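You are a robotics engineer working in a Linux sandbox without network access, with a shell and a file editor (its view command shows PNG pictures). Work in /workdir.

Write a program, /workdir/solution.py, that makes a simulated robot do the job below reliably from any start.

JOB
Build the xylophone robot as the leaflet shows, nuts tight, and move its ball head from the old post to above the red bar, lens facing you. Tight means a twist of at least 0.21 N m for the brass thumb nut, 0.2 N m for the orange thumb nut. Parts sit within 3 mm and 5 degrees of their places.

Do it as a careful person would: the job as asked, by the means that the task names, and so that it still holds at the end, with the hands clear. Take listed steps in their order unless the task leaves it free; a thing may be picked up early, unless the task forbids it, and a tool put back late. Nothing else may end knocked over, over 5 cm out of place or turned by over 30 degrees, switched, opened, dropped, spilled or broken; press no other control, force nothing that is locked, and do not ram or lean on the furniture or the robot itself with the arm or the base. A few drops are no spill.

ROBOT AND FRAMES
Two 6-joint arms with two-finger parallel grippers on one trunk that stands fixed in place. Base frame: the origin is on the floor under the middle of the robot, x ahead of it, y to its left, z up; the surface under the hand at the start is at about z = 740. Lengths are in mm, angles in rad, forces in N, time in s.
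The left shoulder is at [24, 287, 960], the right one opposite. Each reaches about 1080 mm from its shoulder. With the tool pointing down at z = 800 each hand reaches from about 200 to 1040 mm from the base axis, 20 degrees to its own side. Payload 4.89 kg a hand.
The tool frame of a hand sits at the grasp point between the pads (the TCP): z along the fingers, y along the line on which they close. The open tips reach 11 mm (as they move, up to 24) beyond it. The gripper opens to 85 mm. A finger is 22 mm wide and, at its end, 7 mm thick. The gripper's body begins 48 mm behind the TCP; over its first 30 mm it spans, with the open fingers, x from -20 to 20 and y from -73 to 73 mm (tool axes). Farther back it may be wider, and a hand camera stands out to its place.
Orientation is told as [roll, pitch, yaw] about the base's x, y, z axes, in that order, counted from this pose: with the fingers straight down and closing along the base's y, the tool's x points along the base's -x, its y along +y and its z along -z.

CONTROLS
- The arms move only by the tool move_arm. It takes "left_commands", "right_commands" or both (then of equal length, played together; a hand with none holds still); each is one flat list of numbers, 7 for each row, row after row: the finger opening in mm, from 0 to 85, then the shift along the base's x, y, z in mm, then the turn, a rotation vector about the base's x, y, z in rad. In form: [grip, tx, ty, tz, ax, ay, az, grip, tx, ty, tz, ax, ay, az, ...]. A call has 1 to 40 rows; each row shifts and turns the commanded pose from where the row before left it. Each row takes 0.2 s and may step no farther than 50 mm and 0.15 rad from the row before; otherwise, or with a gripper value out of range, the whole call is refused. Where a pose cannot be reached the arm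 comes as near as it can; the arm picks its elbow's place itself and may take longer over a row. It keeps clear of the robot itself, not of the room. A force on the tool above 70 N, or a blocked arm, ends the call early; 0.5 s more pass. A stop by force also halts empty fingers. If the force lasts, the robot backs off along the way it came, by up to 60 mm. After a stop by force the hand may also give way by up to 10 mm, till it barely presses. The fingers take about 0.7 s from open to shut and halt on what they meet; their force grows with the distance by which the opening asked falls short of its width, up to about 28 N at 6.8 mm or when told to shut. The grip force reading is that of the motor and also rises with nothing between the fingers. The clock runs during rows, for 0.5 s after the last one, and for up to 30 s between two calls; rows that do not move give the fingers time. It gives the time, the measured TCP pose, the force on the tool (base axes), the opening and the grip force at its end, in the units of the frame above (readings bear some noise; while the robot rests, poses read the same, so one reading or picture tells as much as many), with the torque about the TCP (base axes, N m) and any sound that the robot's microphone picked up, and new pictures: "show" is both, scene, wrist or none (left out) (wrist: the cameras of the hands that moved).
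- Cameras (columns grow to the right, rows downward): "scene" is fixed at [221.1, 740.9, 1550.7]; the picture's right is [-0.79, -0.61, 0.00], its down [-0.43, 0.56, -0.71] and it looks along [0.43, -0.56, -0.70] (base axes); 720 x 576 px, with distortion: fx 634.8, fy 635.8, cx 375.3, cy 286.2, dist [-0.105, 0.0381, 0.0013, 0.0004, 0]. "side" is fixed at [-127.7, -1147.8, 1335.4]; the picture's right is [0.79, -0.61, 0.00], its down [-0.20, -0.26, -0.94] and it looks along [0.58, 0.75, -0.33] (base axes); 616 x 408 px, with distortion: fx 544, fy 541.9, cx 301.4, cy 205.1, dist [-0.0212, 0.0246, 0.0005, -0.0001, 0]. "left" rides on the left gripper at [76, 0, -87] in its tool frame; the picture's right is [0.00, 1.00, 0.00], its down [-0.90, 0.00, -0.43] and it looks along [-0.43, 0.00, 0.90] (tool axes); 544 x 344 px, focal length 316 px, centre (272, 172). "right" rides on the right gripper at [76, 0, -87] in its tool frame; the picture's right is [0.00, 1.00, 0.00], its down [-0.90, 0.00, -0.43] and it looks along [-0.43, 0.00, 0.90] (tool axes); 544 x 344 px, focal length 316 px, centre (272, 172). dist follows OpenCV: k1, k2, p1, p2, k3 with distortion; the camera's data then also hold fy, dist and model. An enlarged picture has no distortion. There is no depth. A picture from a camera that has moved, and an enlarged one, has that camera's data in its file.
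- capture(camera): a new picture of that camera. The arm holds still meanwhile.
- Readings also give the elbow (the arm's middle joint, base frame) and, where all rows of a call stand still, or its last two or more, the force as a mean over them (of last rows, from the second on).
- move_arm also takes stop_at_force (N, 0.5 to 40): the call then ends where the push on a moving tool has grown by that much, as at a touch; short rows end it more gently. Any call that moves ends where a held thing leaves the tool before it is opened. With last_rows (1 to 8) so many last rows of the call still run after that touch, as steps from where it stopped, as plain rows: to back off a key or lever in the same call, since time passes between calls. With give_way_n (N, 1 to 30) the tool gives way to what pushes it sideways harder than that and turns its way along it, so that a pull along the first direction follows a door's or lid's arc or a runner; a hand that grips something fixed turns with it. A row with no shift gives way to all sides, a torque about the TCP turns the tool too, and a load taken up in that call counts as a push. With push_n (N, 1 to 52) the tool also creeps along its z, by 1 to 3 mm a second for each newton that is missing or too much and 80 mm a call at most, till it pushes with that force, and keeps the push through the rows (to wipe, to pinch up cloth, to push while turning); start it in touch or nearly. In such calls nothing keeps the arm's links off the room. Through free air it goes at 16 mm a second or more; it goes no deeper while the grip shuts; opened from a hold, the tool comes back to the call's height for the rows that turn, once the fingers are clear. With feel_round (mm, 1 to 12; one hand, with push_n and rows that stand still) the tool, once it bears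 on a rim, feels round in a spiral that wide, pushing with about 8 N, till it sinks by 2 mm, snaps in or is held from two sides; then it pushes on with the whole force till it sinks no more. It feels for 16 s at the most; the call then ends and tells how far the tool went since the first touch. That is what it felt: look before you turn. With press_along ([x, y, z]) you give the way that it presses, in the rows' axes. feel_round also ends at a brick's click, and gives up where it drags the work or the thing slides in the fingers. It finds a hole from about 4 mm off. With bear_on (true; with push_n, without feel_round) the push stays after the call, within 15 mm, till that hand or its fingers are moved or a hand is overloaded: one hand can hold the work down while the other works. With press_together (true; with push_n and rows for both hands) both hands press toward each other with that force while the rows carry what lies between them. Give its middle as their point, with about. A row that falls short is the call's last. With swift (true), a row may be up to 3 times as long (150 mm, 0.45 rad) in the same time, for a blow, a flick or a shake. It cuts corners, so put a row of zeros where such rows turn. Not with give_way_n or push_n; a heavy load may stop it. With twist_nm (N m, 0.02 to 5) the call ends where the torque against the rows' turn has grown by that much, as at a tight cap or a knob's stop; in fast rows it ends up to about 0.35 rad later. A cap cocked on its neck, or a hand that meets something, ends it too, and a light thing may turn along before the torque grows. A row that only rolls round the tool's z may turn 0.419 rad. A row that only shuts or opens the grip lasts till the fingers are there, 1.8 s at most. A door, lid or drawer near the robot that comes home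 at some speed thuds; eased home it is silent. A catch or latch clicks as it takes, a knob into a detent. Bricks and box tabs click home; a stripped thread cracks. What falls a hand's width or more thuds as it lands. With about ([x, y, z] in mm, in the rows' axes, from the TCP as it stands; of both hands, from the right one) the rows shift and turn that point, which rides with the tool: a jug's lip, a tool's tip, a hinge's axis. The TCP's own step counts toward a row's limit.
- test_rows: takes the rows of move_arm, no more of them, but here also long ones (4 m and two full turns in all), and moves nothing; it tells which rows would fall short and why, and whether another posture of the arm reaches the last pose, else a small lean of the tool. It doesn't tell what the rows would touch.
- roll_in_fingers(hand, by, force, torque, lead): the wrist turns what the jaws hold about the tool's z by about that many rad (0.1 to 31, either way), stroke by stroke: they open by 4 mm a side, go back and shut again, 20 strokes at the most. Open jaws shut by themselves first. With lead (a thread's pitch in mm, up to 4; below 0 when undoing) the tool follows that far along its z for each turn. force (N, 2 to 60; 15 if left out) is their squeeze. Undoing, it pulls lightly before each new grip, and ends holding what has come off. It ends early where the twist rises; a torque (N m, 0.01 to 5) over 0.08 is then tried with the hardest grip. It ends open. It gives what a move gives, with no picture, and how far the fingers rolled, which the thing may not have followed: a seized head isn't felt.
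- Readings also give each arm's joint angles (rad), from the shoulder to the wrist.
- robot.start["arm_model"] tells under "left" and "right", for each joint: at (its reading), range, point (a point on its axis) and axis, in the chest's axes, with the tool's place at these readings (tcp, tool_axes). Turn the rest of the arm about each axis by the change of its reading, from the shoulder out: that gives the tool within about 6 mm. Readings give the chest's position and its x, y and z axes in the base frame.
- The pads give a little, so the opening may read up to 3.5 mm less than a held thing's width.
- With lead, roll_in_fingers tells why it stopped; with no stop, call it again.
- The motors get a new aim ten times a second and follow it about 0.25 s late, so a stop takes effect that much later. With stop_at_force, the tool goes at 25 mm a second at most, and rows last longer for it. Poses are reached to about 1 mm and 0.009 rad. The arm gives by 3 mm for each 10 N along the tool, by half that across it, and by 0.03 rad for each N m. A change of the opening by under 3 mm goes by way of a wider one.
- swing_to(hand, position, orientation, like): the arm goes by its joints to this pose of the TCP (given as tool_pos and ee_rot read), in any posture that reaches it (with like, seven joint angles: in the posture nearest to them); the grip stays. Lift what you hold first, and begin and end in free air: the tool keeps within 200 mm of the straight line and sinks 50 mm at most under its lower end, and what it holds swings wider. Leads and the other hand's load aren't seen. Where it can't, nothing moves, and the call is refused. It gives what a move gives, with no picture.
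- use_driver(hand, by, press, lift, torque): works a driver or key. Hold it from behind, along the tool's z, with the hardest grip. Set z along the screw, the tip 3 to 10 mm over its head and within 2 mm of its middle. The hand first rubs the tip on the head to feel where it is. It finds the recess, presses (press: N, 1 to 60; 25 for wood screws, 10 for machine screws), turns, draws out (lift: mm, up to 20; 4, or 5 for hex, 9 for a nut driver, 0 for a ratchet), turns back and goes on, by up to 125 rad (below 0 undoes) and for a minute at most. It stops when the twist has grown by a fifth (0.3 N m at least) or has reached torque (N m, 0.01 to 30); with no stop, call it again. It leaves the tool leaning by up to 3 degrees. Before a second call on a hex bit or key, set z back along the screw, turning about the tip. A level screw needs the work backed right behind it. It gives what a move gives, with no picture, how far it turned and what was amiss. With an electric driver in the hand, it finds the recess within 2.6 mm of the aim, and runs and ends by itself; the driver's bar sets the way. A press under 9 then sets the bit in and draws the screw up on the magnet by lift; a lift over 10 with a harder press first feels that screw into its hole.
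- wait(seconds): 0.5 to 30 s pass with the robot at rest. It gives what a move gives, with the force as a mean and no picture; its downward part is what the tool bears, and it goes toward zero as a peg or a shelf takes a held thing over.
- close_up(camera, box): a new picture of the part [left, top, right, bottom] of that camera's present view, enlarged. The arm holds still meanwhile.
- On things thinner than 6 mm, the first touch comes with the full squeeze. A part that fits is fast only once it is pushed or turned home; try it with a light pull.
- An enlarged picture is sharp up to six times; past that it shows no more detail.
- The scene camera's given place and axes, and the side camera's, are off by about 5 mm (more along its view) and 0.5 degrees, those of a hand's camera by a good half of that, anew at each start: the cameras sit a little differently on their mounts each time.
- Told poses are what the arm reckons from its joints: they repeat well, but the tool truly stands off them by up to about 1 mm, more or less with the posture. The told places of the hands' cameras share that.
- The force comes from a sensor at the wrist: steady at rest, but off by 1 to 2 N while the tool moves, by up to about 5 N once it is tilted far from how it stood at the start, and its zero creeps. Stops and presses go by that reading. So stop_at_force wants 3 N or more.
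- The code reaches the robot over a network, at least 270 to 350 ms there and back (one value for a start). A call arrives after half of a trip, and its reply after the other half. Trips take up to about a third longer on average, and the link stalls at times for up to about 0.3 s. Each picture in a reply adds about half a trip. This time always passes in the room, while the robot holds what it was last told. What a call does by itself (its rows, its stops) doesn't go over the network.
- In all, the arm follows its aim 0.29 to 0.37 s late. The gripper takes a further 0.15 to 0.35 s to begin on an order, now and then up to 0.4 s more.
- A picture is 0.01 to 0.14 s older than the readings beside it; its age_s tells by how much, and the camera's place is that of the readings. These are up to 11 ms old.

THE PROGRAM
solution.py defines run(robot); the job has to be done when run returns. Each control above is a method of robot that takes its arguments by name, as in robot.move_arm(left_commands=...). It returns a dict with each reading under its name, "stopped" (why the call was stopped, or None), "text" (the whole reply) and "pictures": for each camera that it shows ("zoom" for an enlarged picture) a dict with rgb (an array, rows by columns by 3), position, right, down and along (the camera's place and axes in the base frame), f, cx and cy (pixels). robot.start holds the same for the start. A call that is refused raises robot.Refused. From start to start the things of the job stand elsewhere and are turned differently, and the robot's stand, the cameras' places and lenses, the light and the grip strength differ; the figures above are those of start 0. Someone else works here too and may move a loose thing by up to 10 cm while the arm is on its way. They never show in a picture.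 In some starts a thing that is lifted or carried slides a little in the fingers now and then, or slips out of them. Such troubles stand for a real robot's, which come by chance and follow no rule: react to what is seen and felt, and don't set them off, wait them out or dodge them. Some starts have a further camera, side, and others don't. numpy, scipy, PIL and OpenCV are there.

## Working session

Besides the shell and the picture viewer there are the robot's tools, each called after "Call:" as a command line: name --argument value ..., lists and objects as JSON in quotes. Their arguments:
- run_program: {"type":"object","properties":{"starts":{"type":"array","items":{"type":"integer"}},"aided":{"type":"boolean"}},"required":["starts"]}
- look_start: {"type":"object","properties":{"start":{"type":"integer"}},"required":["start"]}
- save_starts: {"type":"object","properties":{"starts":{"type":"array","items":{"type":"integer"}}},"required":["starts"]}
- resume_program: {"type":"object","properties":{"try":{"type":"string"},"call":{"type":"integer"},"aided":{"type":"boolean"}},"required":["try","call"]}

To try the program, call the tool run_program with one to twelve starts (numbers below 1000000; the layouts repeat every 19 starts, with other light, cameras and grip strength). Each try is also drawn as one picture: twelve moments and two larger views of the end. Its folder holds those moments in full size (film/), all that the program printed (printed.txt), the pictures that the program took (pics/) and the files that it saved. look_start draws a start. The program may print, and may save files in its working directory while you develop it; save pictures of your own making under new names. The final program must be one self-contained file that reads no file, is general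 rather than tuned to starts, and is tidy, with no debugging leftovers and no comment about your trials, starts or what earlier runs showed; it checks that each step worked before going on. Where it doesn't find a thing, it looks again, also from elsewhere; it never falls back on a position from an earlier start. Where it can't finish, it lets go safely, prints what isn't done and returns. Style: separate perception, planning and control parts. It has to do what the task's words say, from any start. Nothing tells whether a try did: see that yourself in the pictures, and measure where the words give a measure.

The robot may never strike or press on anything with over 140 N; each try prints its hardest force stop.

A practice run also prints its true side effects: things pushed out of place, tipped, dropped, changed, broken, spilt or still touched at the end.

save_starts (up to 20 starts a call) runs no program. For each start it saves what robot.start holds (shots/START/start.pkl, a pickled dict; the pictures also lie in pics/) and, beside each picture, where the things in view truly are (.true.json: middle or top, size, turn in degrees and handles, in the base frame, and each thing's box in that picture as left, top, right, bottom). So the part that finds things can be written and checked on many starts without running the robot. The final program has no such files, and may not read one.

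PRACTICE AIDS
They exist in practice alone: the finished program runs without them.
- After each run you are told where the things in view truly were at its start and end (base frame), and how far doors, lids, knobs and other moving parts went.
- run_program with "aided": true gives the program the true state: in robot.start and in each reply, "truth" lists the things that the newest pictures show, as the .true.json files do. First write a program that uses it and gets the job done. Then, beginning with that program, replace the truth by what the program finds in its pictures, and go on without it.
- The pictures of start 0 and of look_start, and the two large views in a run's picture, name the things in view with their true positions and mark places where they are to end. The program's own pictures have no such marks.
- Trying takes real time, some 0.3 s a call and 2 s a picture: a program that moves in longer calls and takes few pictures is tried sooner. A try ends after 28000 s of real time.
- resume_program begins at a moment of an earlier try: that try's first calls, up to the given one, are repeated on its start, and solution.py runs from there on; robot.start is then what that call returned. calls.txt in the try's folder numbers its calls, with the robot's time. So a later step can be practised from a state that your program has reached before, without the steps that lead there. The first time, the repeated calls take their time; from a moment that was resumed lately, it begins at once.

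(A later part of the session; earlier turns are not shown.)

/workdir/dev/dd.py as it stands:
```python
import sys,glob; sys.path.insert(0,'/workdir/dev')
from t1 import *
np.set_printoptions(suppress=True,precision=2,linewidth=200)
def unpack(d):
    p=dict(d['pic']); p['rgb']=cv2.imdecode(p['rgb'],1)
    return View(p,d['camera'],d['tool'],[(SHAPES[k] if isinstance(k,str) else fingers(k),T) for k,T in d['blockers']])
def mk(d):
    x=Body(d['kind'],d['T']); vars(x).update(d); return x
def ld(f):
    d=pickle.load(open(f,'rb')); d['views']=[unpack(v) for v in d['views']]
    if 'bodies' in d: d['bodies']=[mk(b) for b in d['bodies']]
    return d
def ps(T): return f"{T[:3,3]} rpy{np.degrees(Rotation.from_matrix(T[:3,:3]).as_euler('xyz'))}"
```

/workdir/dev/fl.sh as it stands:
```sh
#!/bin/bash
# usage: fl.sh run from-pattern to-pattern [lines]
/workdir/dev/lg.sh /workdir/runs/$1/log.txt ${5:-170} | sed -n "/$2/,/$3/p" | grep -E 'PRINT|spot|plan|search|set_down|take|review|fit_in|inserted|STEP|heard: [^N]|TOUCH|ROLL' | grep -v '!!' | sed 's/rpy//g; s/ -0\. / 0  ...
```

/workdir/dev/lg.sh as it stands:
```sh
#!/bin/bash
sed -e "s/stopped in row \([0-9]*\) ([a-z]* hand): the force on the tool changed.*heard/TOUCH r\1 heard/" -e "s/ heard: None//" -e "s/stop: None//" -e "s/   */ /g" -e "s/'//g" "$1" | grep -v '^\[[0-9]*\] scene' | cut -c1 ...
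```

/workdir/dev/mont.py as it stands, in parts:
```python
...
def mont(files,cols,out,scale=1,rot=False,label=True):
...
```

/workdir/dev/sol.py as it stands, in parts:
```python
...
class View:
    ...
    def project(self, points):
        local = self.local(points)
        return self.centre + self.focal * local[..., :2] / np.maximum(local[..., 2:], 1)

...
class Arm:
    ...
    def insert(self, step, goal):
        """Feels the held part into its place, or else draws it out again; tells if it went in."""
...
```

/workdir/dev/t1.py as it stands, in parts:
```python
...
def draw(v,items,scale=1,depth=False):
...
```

```bash
cd /workdir; echo == 1; dev/fl.sh 021_start1 'STEP mallet 3' 'no mallet' | tail -4; echo == 12; dev/fl.sh 021_start12 'STEP mallet 3' 'no mallet' | tail -4;  dev/fl.sh 021_start12 'STEP carriage 2' 'did not close' | tail -5; echo == 5; dev/fl.sh 021_start5 'STEP solenoid 3' 'no solenoid' 9; echo == 2; dev/fl.sh 021_start2 'STEP column' 'giving' 200 150 | grep -v -E 'fit_in|TOUCH|set_down' | head -44
```

```text
== 1
[324] STEP mallet 3 cpu 264 t 825.4
[324] plan None cpu 1
[324] PRINT no mallet is seen that the hands can take
== 12
[351] spot mallet 19 13969 cpu 16 0.76 [-237 427 26] up [0.3 0 1 ] | 0.41 [-235 428 23] up [-0 0 1]
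[357] spot mallet 19 288 cpu 6 0.62 [-238 427 26] up [0.3 0 0.9] | 0.27 [-220 423 39] up [0.5 0 0.8]
[357] plan None cpu 5
[357] PRINT no mallet is seen that the hands can take
[187] spot solenoid 3 117480 cpu 4 0.66 [125 510 9] up [1 0 0] | 0.30 [106 93 20] up [ 0 0 -1]
[193] spot solenoid 13 85 cpu 2 0.71 [125 511 9] up [1 0 0]
[193] plan regrasp left cost 12.9 lean 0.60 -> [-360 210 0] [ 0 0 45] cpu 16
[195] plan regrasp left cost 12.0 lean 0.60 -> [-360 210 0] [ 0 0 45] cpu 19
[195] take left solenoid [141.59 499.48 8.85] [-34.32 -90 0 ] sure 0.79 cost 4.6 w 18 open 32 lean 0.60
== 5
[197] STEP solenoid 3 cpu 226 t 535.7
[197] plan regrasp left cost 13.9 lean 0.60 -> [-300 180 0] [ 0 0 45] cpu 9
[199] plan regrasp left cost 14.2 lean 0.60 -> [-300 180 0] [ 0 0 45] cpu 9
[199] take left solenoid [-21.93 304.14 8.85] [ 11.93 -90 0 ] sure 0.70 cost 6.5 w 18 open 32 lean 0.60
[203] set_down [-300 180 0] [ 0 0 45]
[205] move_arm left {} t 572.9 pos [513.9, 185.1, 841.9] F [0.2, 1.1, -0.5] w 25.9 heard: thud
[205] PRINT the solenoid slipped out of the fingers
[205] search (solenoid, 0.4) [-170.09 247.34 85 ]
[206] move_arm left {} t 577.3 pos [538.9, 310.3, 996.3] F [-0.2, 0.3, -0.2] w 25.9 heard: thud
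== 2
[351] STEP column cpu 271 t 863.8
[353] take right column [-217.67 -255.52 0 ] [ 0 0 -0.76] sure 0.70 cost 1.8 w 32 open 46 lean 0.00
[358] move_arm right {} t 885.2 pos [733.6, 34.7, 931.1] F [0.4, -0.9, 0.6] w 0.0 heard: thud
[359] PRINT the column slipped out of the fingers
[359] search (column, 0.4) [-82.26 -95.72 159.27]
[365] spot column 2 117480 cpu 11 0.62 [-168 -186 28] up [0 0 1] | 0.62 [-10 133 55] up [ 1 0 -0.1]
[371] spot column 9 121 cpu 3 0.75 [-167 -188 28] up [0.1 0 1 ]
[371] plan regrasp right cost 8.8 lean 0.07 -> [-240 -240 0] [ 0 0 -75] cpu 24
[373] review -column[-167 -188 28] +column[-168 -186 28]0.63
[373] PRINT the column is not as it was seen
[375] take right column [-168.64 -186.41 0 ] [ 0 0 -1.29] sure 0.65 cost 1.6 w 32 open 46 lean 0.00
[381] PRINT the column slipped out of the fingers
[381] search (column, 0.0) [-82.81 -90.72 149 ]
[387] spot column 2 117480 cpu 11 0.56 [-95 -88 60] up [0 0 1] | 0.26 [102 174 28] up [0 0 1]
[393] spot column 9 120 cpu 3 0.64 [-95 -92 61] up [0.1 0 1 ]
[393] plan regrasp right cost 9.0 lean 0.01 -> [-300 -150 0] [ 0 0 45] cpu 42
[395] plan regrasp right cost 8.8 lean 0.01 -> [-300 -150 0] [ 0 0 -135] cpu 43
[395] take right column [-95.65 -89.51 33.84] [ -0.36 0.26 -86.9 ] sure 0.74 cost 2.4 w 32 open 46 lean 0.01
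[407] take right column [-298.74 -149.53 0 ] [ 0 0 -135.09] sure 0.62 cost 2.4 w 32 open 46 lean 0.00
[419] inserted True off [-0.76 0.53 1.38] [ 0.14 -0.31 -0.13] F [-0.2 0.6 3 ]
[427] STEP lower link cpu 425 t 1129.5
[430] take left lower link [-235.3 54.06 0 ] [ 0 0 115.77] sure 0.77 cost 1.7 w 28 open 42 lean 0.00
[436] PRINT the lower link slipped out of the fingers
[436] search (lower link, 0.4) [-121.08 27.3 116.95]
[442] spot lower link 6 117480 cpu 144 0.48 [117 -89 14] up [0 1 0] | 0.45 [ 23 182 129] up [ 1 0 0]
[449] spot lower link 86 285 cpu 33 0.37 [120 -75 14] up [ 0 -1 0]
[456] spot lower link 86 283 cpu 51 0.25 [ 21 158 118] up [-1 0 -0.2] | 0.21 [ 12 191 127] up [-1 0 0]
[462] spot lower link 86 286 cpu 41 0.41 [120 127 14] up [0 1 0]
[462] spot lower link 86 13968 cpu 554 0.43 [62 3 47] up [-0.8 0 -0.6] | 0.42 [-252 87 20] up [-0 0.9 0.4]
[468] spot lower link 86 289 cpu 19 
[474] spot lower link 86 280 cpu 18 0.53 [-253 89 17] up [0 0.9 0.3]
[474] plan regrasp left cost 76.1 lean 0.45 -> [-257.57 72.5 13.8 ] [ 90 0 180] cpu 4
[476] plan regrasp left cost 76.7 lean 0.47 -> [-257.57 72.5 13.8 ] [ 90 0 180] cpu 3
[476] take left lower link [-260.33 40.62 8.97] [69.15 -1.53 99.11] sure 0.68 cost 14.7 w 12 open 26 lean 0.47
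[486] plan regrasp left cost 69.7 lean 0.15 -> [-257.57 72.5 13.8 ] [ 90 0 180] cpu 4
[488] plan regrasp left cost 69.7 lean 0.15 -> [-257.57 72.5 13.8 ] [ 90 0 180] cpu 5
[488] take left lower link [-262.55 72.96 13.8 ] [ 90 0 -179.5] sure 0.57 cost 8.1 w 12 open 26 lean 0.15
[498] plan regrasp left cost 69.7 lean 0.15 -> [-257.57 72.5 13.8 ] [ 90 0 180] cpu 4
[500] plan regrasp left cost 69.7 lean 0.15 -> [-257.57 72.5 13.8 ] [ 90 0 180] cpu 4
[500] take left lower link [-252.8 72.45 13.8 ] [ 90 0 -179.93] sure 0.55 cost 8.1 w 12 open 26 lean 0.15
[510] plan regrasp left cost 69.7 lean 0.15 -> [-257.57 72.5 13.8 ] [ 90 0 180] cpu 4
[512] PRINT the lower link is not as it was seen
[512] search (lower link, -0.4) [-295.3 90.56 13.8 ]
[518] spot lower link 6 117480 cpu 59 0.74 [-300 68 14] up [ 0 -1 0] | 0.38 [ 73 -50 58] up [-1 0 0]
```

```bash
cd /workdir; export OMP_NUM_THREADS=1; dev/lg.sh runs/021_start5/log.txt 200 | sed -n '/^\[199\] take/,/^\[206\]/p' | grep -v '!!'; cat > /tmp/a.py <<'E'
import sys; sys.path.insert(0,'/workdir/dev')
from dd import *
out=[]
def crop(v,p,items=[],s=2.5,h=330):
    u=(v.project(p)*s).astype(int); im=cv2.copyMakeBorder(draw(v,items,s),h,h,h,h,0); return im[u[1]+h//2:u[1]+h//2+h,u[0]+h//4:u[0]+h//4+h*3//2]
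d=ld('runs/021_start2/d_0474_spot.pkl'); out+=[crop(v,np.array([-253,89,17.]),s=2) for v in d['views']]
d=ld('runs/021_start12/d_0357_spot.pkl'); out+=[crop(v,np.array([-238,427,26.]),s=2) for v in d['views']]
mont(out,3,'/tmp/v.png',0.8)
E
python3 /tmp/a.py
```

```text
[199] take left solenoid [-21.93 304.14 8.85] rpy[ 11.93 -90. 0. ] sure 0.70 cost 6.5 w 18 open 32 lean 0.60
[201] move_arm left {stop_at_force: 5} t 561.9 pos [731.2, 282.0, 767.8] F [0.3, -1.7, -0.7] w 32.0 
[203] held [-16.8 0. 34.51] rpy[179.95 55.62 179.83] w 17.9
[203] set_down [-300. 180. 0.] rpy[ 0. 0. 45.]
[204] move_arm left {} t 571.0 pos [514.1, 185.1, 841.9] F [0.4, 1.2, -0.7] w 0.0 stop: stopped in row 22 (left hand): the held thing left the tool; the commanded pose is now the measured one
[205] move_arm left {} t 572.9 pos [513.9, 185.1, 841.9] F [0.2, 1.1, -0.5] w 25.9 heard: thud
[205] PRINT the solenoid slipped out of the fingers
[205] search (solenoid, 0.4) [-170.09 247.34 85. ]
[206] move_arm left {} t 577.3 pos [538.9, 310.3, 996.3] F [-0.2, 0.3, -0.2] w 25.9 heard: thud
```

View /tmp/v.png

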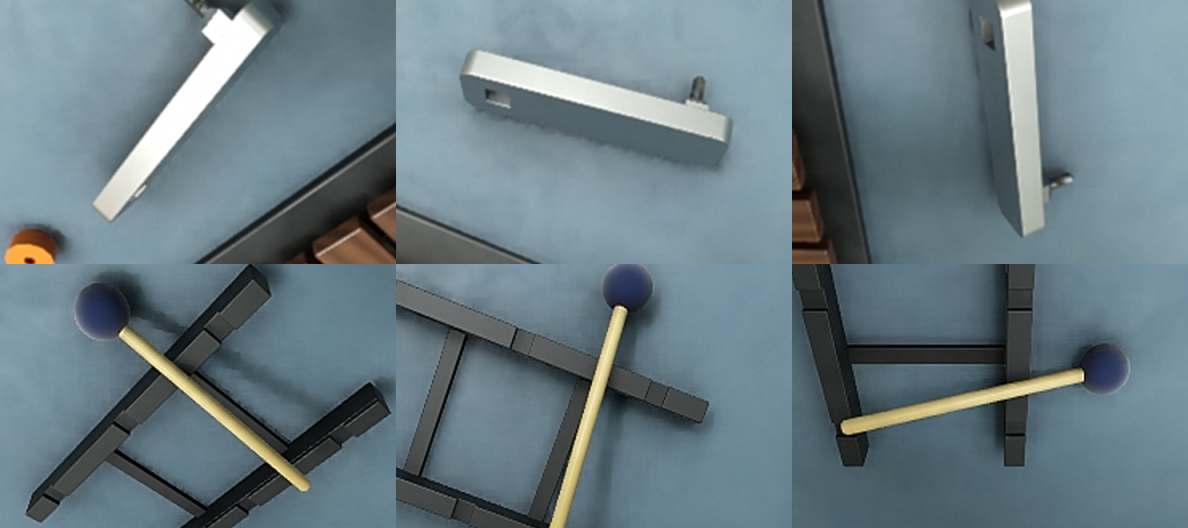

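```bash
cd /workdir; wc -l dev/src/*.py; cat dev/src/1_geometry.py dev/src/2_catalogue.py
```

```text
  277 dev/src/1_geometry.py
  245 dev/src/2_catalogue.py
  310 dev/src/3_perception.py
  271 dev/src/4_search.py
  330 dev/src/5_planning.py
  281 dev/src/6_control.py
  243 dev/src/7_job.py
 1957 total
"""Builds the xylophone robot of the leaflet and moves its ball head over the red bar.

Perception fits edge models of the parts to the hand cameras' pictures, planning picks grasps
and paths that are in reach and clear of everything seen, and control carries them out by feel.
Places are given in the bench frame: its origin is on the table under the xylophone's square
post, x points from the bars toward the beam, z up. Lengths are in mm, angles in rad.
"""
import functools
import itertools
from collections import namedtuple

import cv2
import numpy as np
from numpy.linalg import inv, norm
from scipy.optimize import least_squares
from scipy.spatial import ConvexHull
from scipy.spatial.transform import Rotation

# ======================================================================================
# Geometry
# ======================================================================================

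X, Y, Z = np.eye(3)
PI = np.pi


def pose(place=(0, 0, 0), yaw=0.0, pitch=0.0, roll=0.0):
    T = np.eye(4)
    T[:3, :3] = Rotation.from_euler("xyz", (roll, pitch, yaw)).as_matrix()
    T[:3, 3] = place
    return T


def nudge(six):
    """The pose made of a shift and a rotation vector."""
    T = np.eye(4)
    T[:3, :3] = Rotation.from_rotvec(six[3:]).as_matrix()
    T[:3, 3] = six[:3]
    return T


def from_axes(place, y, z):
    T = np.eye(4)
    T[:3] = np.column_stack([np.cross(y, z), y, z, place])
    return T


def apply(T, points):
    return points @ T[:3, :3].T + T[:3, 3]


def shifted(T, by):
    moved = T.copy()
    moved[:3, 3] += by
    return moved


def turn_between(A, B):
    return Rotation.from_matrix(B[:3, :3] @ A[:3, :3].T).as_rotvec()


def unit(v):
    return v / norm(v, axis=-1, keepdims=True)


def grid(*axes):
    return np.stack(np.meshgrid(*axes, indexing="ij"), -1).reshape(-1, len(axes))


def span(half, step):
    """Values from -half to half, zero among them."""
    count = int(round(half / step))
    return np.arange(-count, count + 1) * step


def rectangle(length, width, middle=(0, 0), yaw=0.0):
    corners = np.array([[1, 1], [-1, 1], [-1, -1], [1, -1]]) * [length / 2, width / 2]
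    return corners @ pose(yaw=yaw)[:2, :2].T + middle


def circle(radius, middle=(0, 0), sides=32):
    angles = np.arange(sides) * 2 * PI / sides
    return radius * np.column_stack([np.cos(angles), np.sin(angles)]) + middle


def rounded_rectangle(length, width, radius, middle):
    arc = circle(radius, sides=12)
    corners = rectangle(length - 2 * radius, width - 2 * radius, middle)
    return np.concatenate([c + np.roll(arc, -3 * k, 0)[:4] for k, c in enumerate(corners)])


def at_height(outline, z):
    return np.column_stack([outline, np.full(len(outline), z)])


def ring_about_x(radius, x, z=0.0, sides=32):
    return at_height(circle(radius, (0, z), sides), x)[:, [2, 0, 1]]


def box_corners(xs, ys, zs):
    return grid(xs, ys, zs).astype(float)


class Shape:
    """A rigid thing: the edges that a camera sees on it, and the convex solids that it fills."""

    def __init__(self):
        self.segments, self.tubes, self.balls, self.solids = [], [], [], []
        self._samples = {}

    def loop(self, points):
        self.segments += list(zip(points, np.roll(points, -1, 0)))
        return self

    def solid(self, points):
        self.solids.append(ConvexHull(points))
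        return self

    def prism(self, outline, low, high, top=None, corners=True):
        below, above = at_height(outline, low), at_height(outline if top is None else top, high)
        if top is None:
            self.loop(below)
        if corners:
            self.segments += list(zip(below, above))
        return self.loop(above).solid(np.r_[below, above])

    def cylinder(self, radius, low, high, middle=(0, 0), ends=True):
        rim = circle(radius, middle, 16)
        self.tubes.append((np.r_[middle, low], np.r_[middle, high], radius))
        if ends:
            self.loop(at_height(circle(radius, middle), low))
            self.loop(at_height(circle(radius, middle), high))
        return self.solid(np.r_[at_height(rim, low), at_height(rim, high)])

    def ball(self, middle, radius, flat=np.inf):
        self.balls.append((np.array(middle, float), radius))
        levels = np.maximum(radius * np.sin(np.linspace(-1.3, 1.3, 7)), -flat)
        rings = [at_height(circle(np.sqrt(radius**2 - z**2), sides=12), z) for z in levels]
        return self.solid(np.concatenate(rings) + middle)

    def faces(self):
        """For each solid, its planes as rows of an outward normal and an offset."""
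        return [np.unique(hull.equations.round(4), axis=0) for hull in self.solids]

    def _stacked(self):
        return np.concatenate(self.faces), np.cumsum([0] + [len(f) for f in self.faces[:-1]])

    def corners(self):
        return np.concatenate([hull.points[hull.vertices] for hull in self.solids])

    def middle(self):
        return (self.corners.min(0) + self.corners.max(0)) / 2

    def radius(self):
        return norm(self.corners - self.middle, axis=1).max()

    def core(self):
        """A few dozen points inside, some way from the surface."""
        half = np.ptp(self.corners, axis=0) / 2
        points = self.middle + grid(*(span(h, h / 8) for h in half))
        points = points[self.distance(points) < -1.9]
        return points[np.random.default_rng(0).permutation(len(points))[:30]]

    @functools.lru_cache(None)
    def skin(self, step):
        """Points spread over the surface, the corners among them."""
        points = [self.corners]
        for hull in self.solids:
            for triangle in hull.points[hull.simplices]:
                count = int(norm(triangle - np.roll(triangle, 1, 0), axis=1).max() / step) + 1
                weights = grid(range(count + 1), range(count + 1)) / count
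                weights = weights[weights.sum(1) < 1.001]
                points.append(triangle[0] + weights @ (triangle[1:] - triangle[0]))
        points = np.concatenate(points)
        return points[np.unique(np.round(points / step), axis=0, return_index=True)[1]]

    def distance(self, points):
        """How far each point is outside, at the least; below zero inside."""
        planes, starts = self._stacked
        return np.maximum.reduceat(points @ planes[:, :3].T + planes[:, 3], starts, 1).min(1)

    def tops(self, points, up):
        """How far it reaches above each point, along up; zero where it is not over the point."""
        planes, starts = self._stacked
        gain = planes[:, :3] @ up + 1e-9
        crossing = -(points @ planes[:, :3].T + planes[:, 3]) / gain
        enter = np.maximum.reduceat(np.where(gain < 0, crossing, 0), starts, 1)
        leave = np.minimum.reduceat(np.where(gain > 0, crossing, np.inf), starts, 1)
        return np.where(enter < leave, leave, 0).max(1)

    def surface(self, *ways):
        """Points where its core shows to the outside, as many toward each of the ways."""
        return np.concatenate([points + np.outer(self.tops(points, way), way)
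                               for points, way in zip(np.array_split(self.core, len(ways)), ways)])

    def hides(self, points, eye):
        planes, starts = self._stacked
        here = points @ planes[:, :3].T + planes[:, 3] + 0.15
        gain = planes[:, :3] @ eye + planes[:, 3] + 0.15 - here + 1e-9
        crossing = -here / gain
        enter = np.maximum.reduceat(np.where(gain < 0, crossing, 0), starts, 1)
        leave = np.minimum.reduceat(np.where(gain > 0, crossing, 1), starts, 1)
        hidden = (np.maximum(enter, 0) < np.minimum(leave, 1)).any(1)
        for middle, radius in self.balls:
            rays = unit(eye - points)
            ahead = ((middle - points) * rays).sum(1)
            miss = norm(points + ahead[:, None] * rays - middle, axis=1)
            hidden |= (ahead > 0) & (miss < radius - 0.2)
        return hidden

    def outline(self, eye, step):
        """Points on the edges and silhouettes that are seen from eye, with their tangents."""
        if step not in self._samples:
            self._samples[step] = sample_segments(self.segments, step)
        pieces = [self._samples[step]]
        for a, b, radius in self.tubes:
            along = unit(b - a)
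            toward = eye - a - along * (along @ (eye - a))
            ratio = radius / max(norm(toward), radius)
            if ratio < 1:
                toward = unit(toward)
                side = np.sqrt(1 - ratio**2) * np.cross(along, toward)
                offsets = radius * np.array([ratio * toward + side, ratio * toward - side])
                pieces += [sample_segments([(a + o, b + o)], step) for o in offsets]
        for middle, radius in self.balls:
            toward, ratio = unit(eye - middle), radius / norm(eye - middle)
            plane = from_axes(middle, unit(np.cross(toward, (0.6, 0.8, 0))), toward)
            rim = at_height(circle(1, sides=max(8, int(2 * PI * radius / step))), 0)
            points = apply(plane, radius * (rim * np.sqrt(1 - ratio**2) + ratio * Z))
            pieces.append((points, np.cross(Z, rim) @ plane[:3, :3].T))
        points, tangents = (np.concatenate(column) for column in zip(*pieces))
        seen = ~self.hides(points, eye)
        return points[seen], tangents[seen]


def sample_segments(segments, step):
    starts, ends = np.array(segments, float).reshape(-1, 2, 3).transpose(1, 0, 2)
    lengths = norm(ends - starts, axis=1)
    stations = np.arange(step / 2, lengths.sum(), step)
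    index = np.searchsorted(np.cumsum(lengths), stations)
    tangents = unit(ends - starts)[index]
    return ends[index] - tangents * (np.cumsum(lengths)[index] - stations)[:, None], tangents


def resting_on(shape, spot, yaw, across, up):
    """The pose on a spot of the table with this side up, and this line of it at a yaw from y."""
    T = pose(yaw=yaw) @ inv(from_axes(np.zeros(3), across, up))
    middle, lowest = apply(T, shape.middle), apply(T, shape.corners)[:, 2].min()
    return shifted(T, spot - np.r_[middle[:2], lowest])


class Body:
    """A thing of the catalogue at a pose."""

    def __init__(self, kind, T, fixed=False, askew=False):
        self.kind, self.T, self.fixed = kind, T, fixed
        self.askew = askew  # whether its height and lean are in doubt
        self.sureness = 1.0
        self.examined = False  # whether it has been seen closely from several sides
        self.exit = 20 * Z  # the shift that frees it from where it is
        self.thread = None  # the thread that it may be caught on

    @property
    def shape(self):
        return SHAPES[self.kind]

    @property
    def middle(self):
        return apply(self.T, self.shape.middle)


# ======================================================================================
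# Catalogue: the gripper, the kit, and where the leaflet puts each part
# ======================================================================================

CAMERA_MOUNT = from_axes((76.35, 0, -86.4), Y, (-np.sin(0.4448), 0, np.cos(0.4448)))
CAMERA_MOUNT = CAMERA_MOUNT @ pose(yaw=PI / 2)
FOCAL, PICTURE = 316.0, np.array([544, 344])
LINK = 84.85  # from a link's hole to its stud or peg
TENONS = [(2.2, y) for y in (99.0, 165.0, 231.0)]
RED_BAR = np.array([-114.0, 0.0, 32.0])
TABLE = np.array([[-490.0, -600.0], [300.0, 735.0]])
MALLET_SLOPE = 0.07  # of a mallet that lies on the table
HEAD_AT_START = pose((4, -105.8, 66), yaw=PI / 2)


def fingertip(opening):
    """How far the fingertips reach beyond the TCP."""
    return -32.65 + np.sqrt(57.15**2 - (opening / 2 - 5.4) ** 2)


@functools.lru_cache(None)
def fingers(opening):
    shape, tip, inner = Shape(), fingertip(opening), opening / 2
    for side in (-1, 1):
        def slab(half_width, near, far, z):
            return box_corners((-half_width, half_width), (side * near, side * far), (z,))

        shape.solid(np.r_[slab(11, inner, inner + 7, tip), slab(11, inner, inner + 7, tip - 38)])
        shape.solid(np.r_[slab(7, inner + 7, inner + 10, tip - 4),
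                          slab(8, inner + 1, inner + 14, tip - 9),
                          slab(8, inner + 1, inner + 17, tip - 38)])
        shape.solid(np.r_[slab(9, inner + 2, inner + 16, tip - 36),
                          slab(13, inner + 2, inner + 31, tip - 44),
                          slab(19, inner + 1, inner + 12, tip - 46),
                          slab(19, 6, 30, tip - 88),
                          slab(14, 6, min(75, inner + 60), tip - 86)])
    return shape


def hand_back():
    """The palm, the wrist and the camera."""
    shape = Shape().solid(np.r_[box_corners((-20, 20), (-20, 20), (-48,)),
                                box_corners((-30, 30), (-64, 64), (-85,))])
    shape.cylinder(44, -160, -85).cylinder(55, -300, -160)
    shape.solid(box_corners((40, 100), (-21, 21), (-124, -81)))
    return shape.solid(box_corners((-54, -30), (-15, 15), (-124, -85)))


def stud(shape, radius, low, high, middle=(0, 0)):
    shape.cylinder(radius, low, high - 1, middle, ends=False)
    return shape.loop(at_height(circle(radius - 1, middle), high))


def peg(shape, size, low, high, middle=(0, 0), yaw=0.0, chamfer=1.2, taper=2.0):
    """A square or oblong pin with a chamfered end."""
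    outline = rectangle(*size, middle, yaw)
    top = rectangle(*np.subtract(size, 2 * chamfer), middle, yaw)
    return shape.prism(outline, low, high - taper).prism(outline, high - taper, high, top)


def xylophone():
    shape = Shape().solid(box_corners((-186, 42), (-134, 268), (0, 6)))
    shape.solid(box_corners((-30.1, 35.6), (-127, 259), (0, 39.1)))
    shape.segments += [((x, -115, 39.1), (x, 245, 39.1)) for x in (-30.1, 35.6)]
    shape.solid(np.r_[box_corners((-157, -71), (-112,), (6, 32)),
                      box_corners((-178, -50), (244,), (6, 32))])
    for nail in grid((-141.85, -86.1), 32.86 * np.arange(-3, 8)):
        shape.loop(at_height(circle(2, nail, 12), 33))
    for middle in TENONS:
        peg(shape, (32, 14), 39.1, 48.5, middle)
    stud(peg(shape, (10, 10), 39.1, 106.1, yaw=PI / 4), 3.95, 106.1, 120)
    old_post = HEAD_AT_START[:2, 3]
    shape.cylinder(12.9, 39.1, 66, old_post, ends=False)
    return shape.solid(box_corners((-4, 4), (-4, 4), (66, 80)) + np.r_[old_post, 0])


def trim():
    """The outlines of the xylophone's plate, beam and bars, not exact enough to measure by."""
    shape = Shape().prism(rectangle(228, 400, (-72, 66)), 0, 6)
    shape.prism(rectangle(66, 386, (2.7, 66)), 6, 39)
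    for k in range(-3, 8):
        shape.loop(at_height(rectangle(100 + 3.7 * k, 27, (RED_BAR[0], 32.86 * k)), 32))
    return shape


def leaflet():
    sheet = np.array([[0, 210, 1], [148, 210, 258], [148, -210, 258], [0, -210, 1]], float)
    return Shape().loop(sheet).solid(np.r_[sheet, box_corners((0, 192), (-210, 210), (0,))])


def rack():
    shape = Shape()
    for side in (-1, 1):
        shape.prism(rectangle(9.8, 169.5, (40 * side, 0)), 0, 16.3)
        shape.prism(rectangle(70, 9.3, (0, 30.8 * side)), 0, 4, corners=False)
    return shape


def carriage():
    shape = Shape().prism(rectangle(60.7, 27.7), 0, 31).loop(at_height(rectangle(33, 15), 0))
    return shape.loop(at_height(circle(9.7, (16.5, 0)), 31)).loop(ring_about_x(4.5, -30.35, 23))


def solenoid():
    shape = Shape().cylinder(8.85, 0, 35).cylinder(3, 36, 40.5)
    return shape.loop(at_height(circle(8.85), 17)).loop(at_height(circle(8.85), 31))


def mallet():
    """Its origin is at the tip, which points along x."""
    shape = Shape().ball((-114.3, 0, 0), 11).loop(ring_about_x(2.2, 0, sides=12))
    shape.tubes.append((-104 * X, -1.5 * X, 2.88))
    return shape.solid(np.r_[ring_about_x(3, -104, sides=8), ring_about_x(3, -1, sides=8)])


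def sleeve(radius, height, bore):
    shape = Shape().cylinder(radius, 0, height)
    return shape.loop(at_height(circle(bore), 0)).loop(at_height(circle(bore), height))


def thumb_nut(radius, bore):
    shape = Shape().cylinder(0.972 * radius, 4, 15).cylinder(0.6 * radius, 0, 4, ends=False)
    return shape.loop(at_height(circle(bore), 0)).loop(at_height(circle(bore), 15))


def link():
    """Its origin is under its hole, and it points along x."""
    shape = Shape().prism(rounded_rectangle(116.6, 27.6, 5.5, (LINK / 2, 0)), 0, 12, corners=False)
    hole = rectangle(10.8, 10.8)
    return shape.loop(at_height(hole, 0)).loop(at_height(hole, 12))


def ball_head():
    """Its origin is under its socket, and its lens looks along x."""
    shape = Shape().ball((0, 0, 23), 28, flat=23).loop(at_height(rectangle(9, 9), 0))
    shape.loop(at_height(circle(15.9), 0))
    shape.loop(at_height(circle(23.5), 38.6)).loop(at_height(circle(22.5), 40))
    shape.loop(ring_about_x(13, 24.9, 23)).loop(ring_about_x(9, 31, 23))
    shape.tubes.append((np.array([24.8, 0, 23]), np.array([29.5, 0, 23]), 13.0))
    return shape.solid(np.r_[ring_about_x(13, 24.8, 23, 16), ring_about_x(13, 30.5, 23, 16)])


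SHAPES = {
    "xylophone": xylophone(),
    "leaflet": leaflet(),
    "rack": rack(),
    "carriage": carriage(),
    "solenoid": solenoid(),
    "mallet": mallet(),
    "column": sleeve(15.9, 55, 7.5),
    "collar": sleeve(13.8, 12, 6.1),
    "brass nut": thumb_nut(15, 4.25),
    "orange nut": thumb_nut(13, 3.25),
    "lower link": stud(peg(link(), (10, 10), 12, 23, (LINK, 0), 0, 2, 3), 3, 23, 36, (LINK, 0)),
    "upper link": peg(link(), (8, 8), 12, 37, (LINK, 0), PI / 4, 1),
    "head": ball_head(),
}
HAND_BACK, TRIM = hand_back(), trim()

# The logarithms of red / green, blue / green and green, each less the table's: middle, spread.
COLOURS = {
    "pale": ((0.16, -0.16, 0.6), (0.09, 0.12, 0.85)),
    "dark": ((0.16, -0.10, -1.1), (0.11, 0.12, 0.95)),
    "steel": ((0.16, -0.13, -0.3), (0.12, 0.13, 1.9)),
    "copper": ((0.65, -0.5, -0.7), (0.42, 0.65, 1.4)),
    "wood": ((0.26, -0.42, 0.3), (0.14, 0.21, 0.7)),
    "violet": ((0.1, 0.25, -0.6), (0.12, 0.2, 0.7)),
    "brass": ((0.36, -1.25, 0.0), (0.16, 0.6, 0.8)),
    "orange": ((0.62, -0.85, 0.0), (0.25, 0.42, 0.8)),
    "teal": ((-0.5, -0.05, 0.0), (0.33, 0.12, 0.9)),
}

# A place to hold a part by: a point between the pads, the line they close on, and its drawback.
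Nip = namedtuple("Nip", "point axis width cost")


def round_nips(width, length, *heights, cost=0):
    """Nips across a round part, and one over its ends for when it lies in a narrow place."""
    axes = at_height(circle(1, sides=24)[:12], 0)
    nips = [Nip(z * Z, axis, width, cost + 2 * k) for k, z in enumerate(heights) for axis in axes]
    return nips + [Nip(length / 2 * Z, Z, length, cost + 8)]


CARRIAGE_NIPS = [Nip(np.array([x, 0, z]), axis, width, cost) for x, z, axis, width, cost in (
    (0, 15, Y, 28, 0), (0, 24, Y, 28, 1), (14, 15, Y, 28, 2), (-14, 15, Y, 28, 2),
    (0, 15, X, 61, 3), (0, 24, X, 61, 4))]
LINK_NIPS = [Nip(np.array([x, 0, 10.3]), Y, 28, cost) for x, cost in (
    (5, 0), (18, 2), (42, 7), (75, 12))] + [Nip(np.array([42, 0, 6]), Z, 12, 6)]
MALLET_NIPS = [Nip(-48 * X, Y, 6, 0), Nip(-66 * X, Y, 6, 2)]
HEAD_NIPS = [Nip(16 * Z, Y, 56, 0)] + round_nips(57, 51, 23, cost=8)

# The colours that a part may show between two heights.
Coat = namedtuple("Coat", "colours low high", defaults=[-99, 99])
PALE, DARK = [Coat(("pale",))], [Coat(("dark",))]
SOLENOID_COATS = [Coat(("steel",), -1, 16), Coat(("copper",), 18, 30), Coat(("steel",), 32, 41)]

# count: how many the kit has; repeats: how often it looks the same in a turn about z (0: round)
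Kind = namedtuple("Kind", "count coats repeats nips")
KIT = {
    "rack": Kind(1, DARK, 2, []),
    "carriage": Kind(3, PALE, 1, CARRIAGE_NIPS),
    "solenoid": Kind(3, SOLENOID_COATS, 0, round_nips(18, 40, 28, 18)),
    "mallet": Kind(3, [Coat(("wood", "violet"))], 1, MALLET_NIPS),
    "column": Kind(1, PALE, 0, round_nips(32, 55, 42, 28)),
    "collar": Kind(1, DARK, 0, round_nips(28, 12, 10.3, 6)),
    "brass nut": Kind(1, [Coat(("brass",))], 0, round_nips(29, 15, 10.5)),
    "orange nut": Kind(1, [Coat(("orange",))], 0, round_nips(25.5, 15, 10.5)),
    "lower link": Kind(1, PALE, 1, LINK_NIPS),
    "upper link": Kind(1, [Coat(("teal",))], 1, LINK_NIPS),
    "head": Kind(1, [Coat(("pale", "dark"))], 1, HEAD_NIPS),
}
AS_LAID_OUT = [(kind, pose((0, 0, 17 if kind == "mallet" else 0))) for kind in KIT if kind != "head"]

Thread = namedtuple("Thread", "pitch torque")


class Step(namedtuple("Step", "name kind parent place way entry thread", defaults=[None])):
    """A part goes to a place on its parent, along a way; for the last entry mm it is engaged."""

    @property
    def lean(self):
        """How far the hand may lean as it puts the part in."""
        return 0.06 if self.thread else 0.45


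# The leaflet shows the orange nut and the collar in one step. The nut comes first here, as the
# upper link hangs askew until it is clamped.
STEPS = [
    *(Step(f"carriage {k}", "carriage", "xylophone", pose((x, y, 39.1)), -Z, 9.5)
      for k, (x, y) in enumerate(TENONS, 1)),
    *(Step(f"solenoid {k}", "solenoid", f"carriage {k}", pose((x + 16.5, y, 54.8)), -Z, 15.5)
      for k, (x, y) in enumerate(TENONS, 1)),
    *(Step(f"mallet {k}", "mallet", f"carriage {k}", pose((x, y, 62.1)), X, 30.5)
      for k, (x, y) in enumerate(TENONS, 1)),
    Step("column", "column", "xylophone", pose((0, 0, 39.1)), -Z, 81),
    Step("lower link", "lower link", "xylophone", pose((0, 0, 94.1), -0.75 * PI), -Z, 26),
    Step("brass nut", "brass nut", "xylophone", pose((0, 0, 106.1)), -Z, 14, Thread(1.25, 0.3)),
    Step("upper link", "upper link", "lower link", pose((-60, -60, 106.1), 0.75 * PI), -Z, 24),
    Step("orange nut", "orange nut", "lower link", pose((-60, -60, 118.1)), -Z, 12, Thread(1, 0.3)),
    Step("collar", "collar", "upper link", pose((-120, 0, 118.1)), -Z, 25),
    Step("head", "head", "upper link", pose((-120, 0, 130.1), PI), -Z, 13),
]
PLACES = {"xylophone": np.eye(4), **{step.name: step.place for step in STEPS}}
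```

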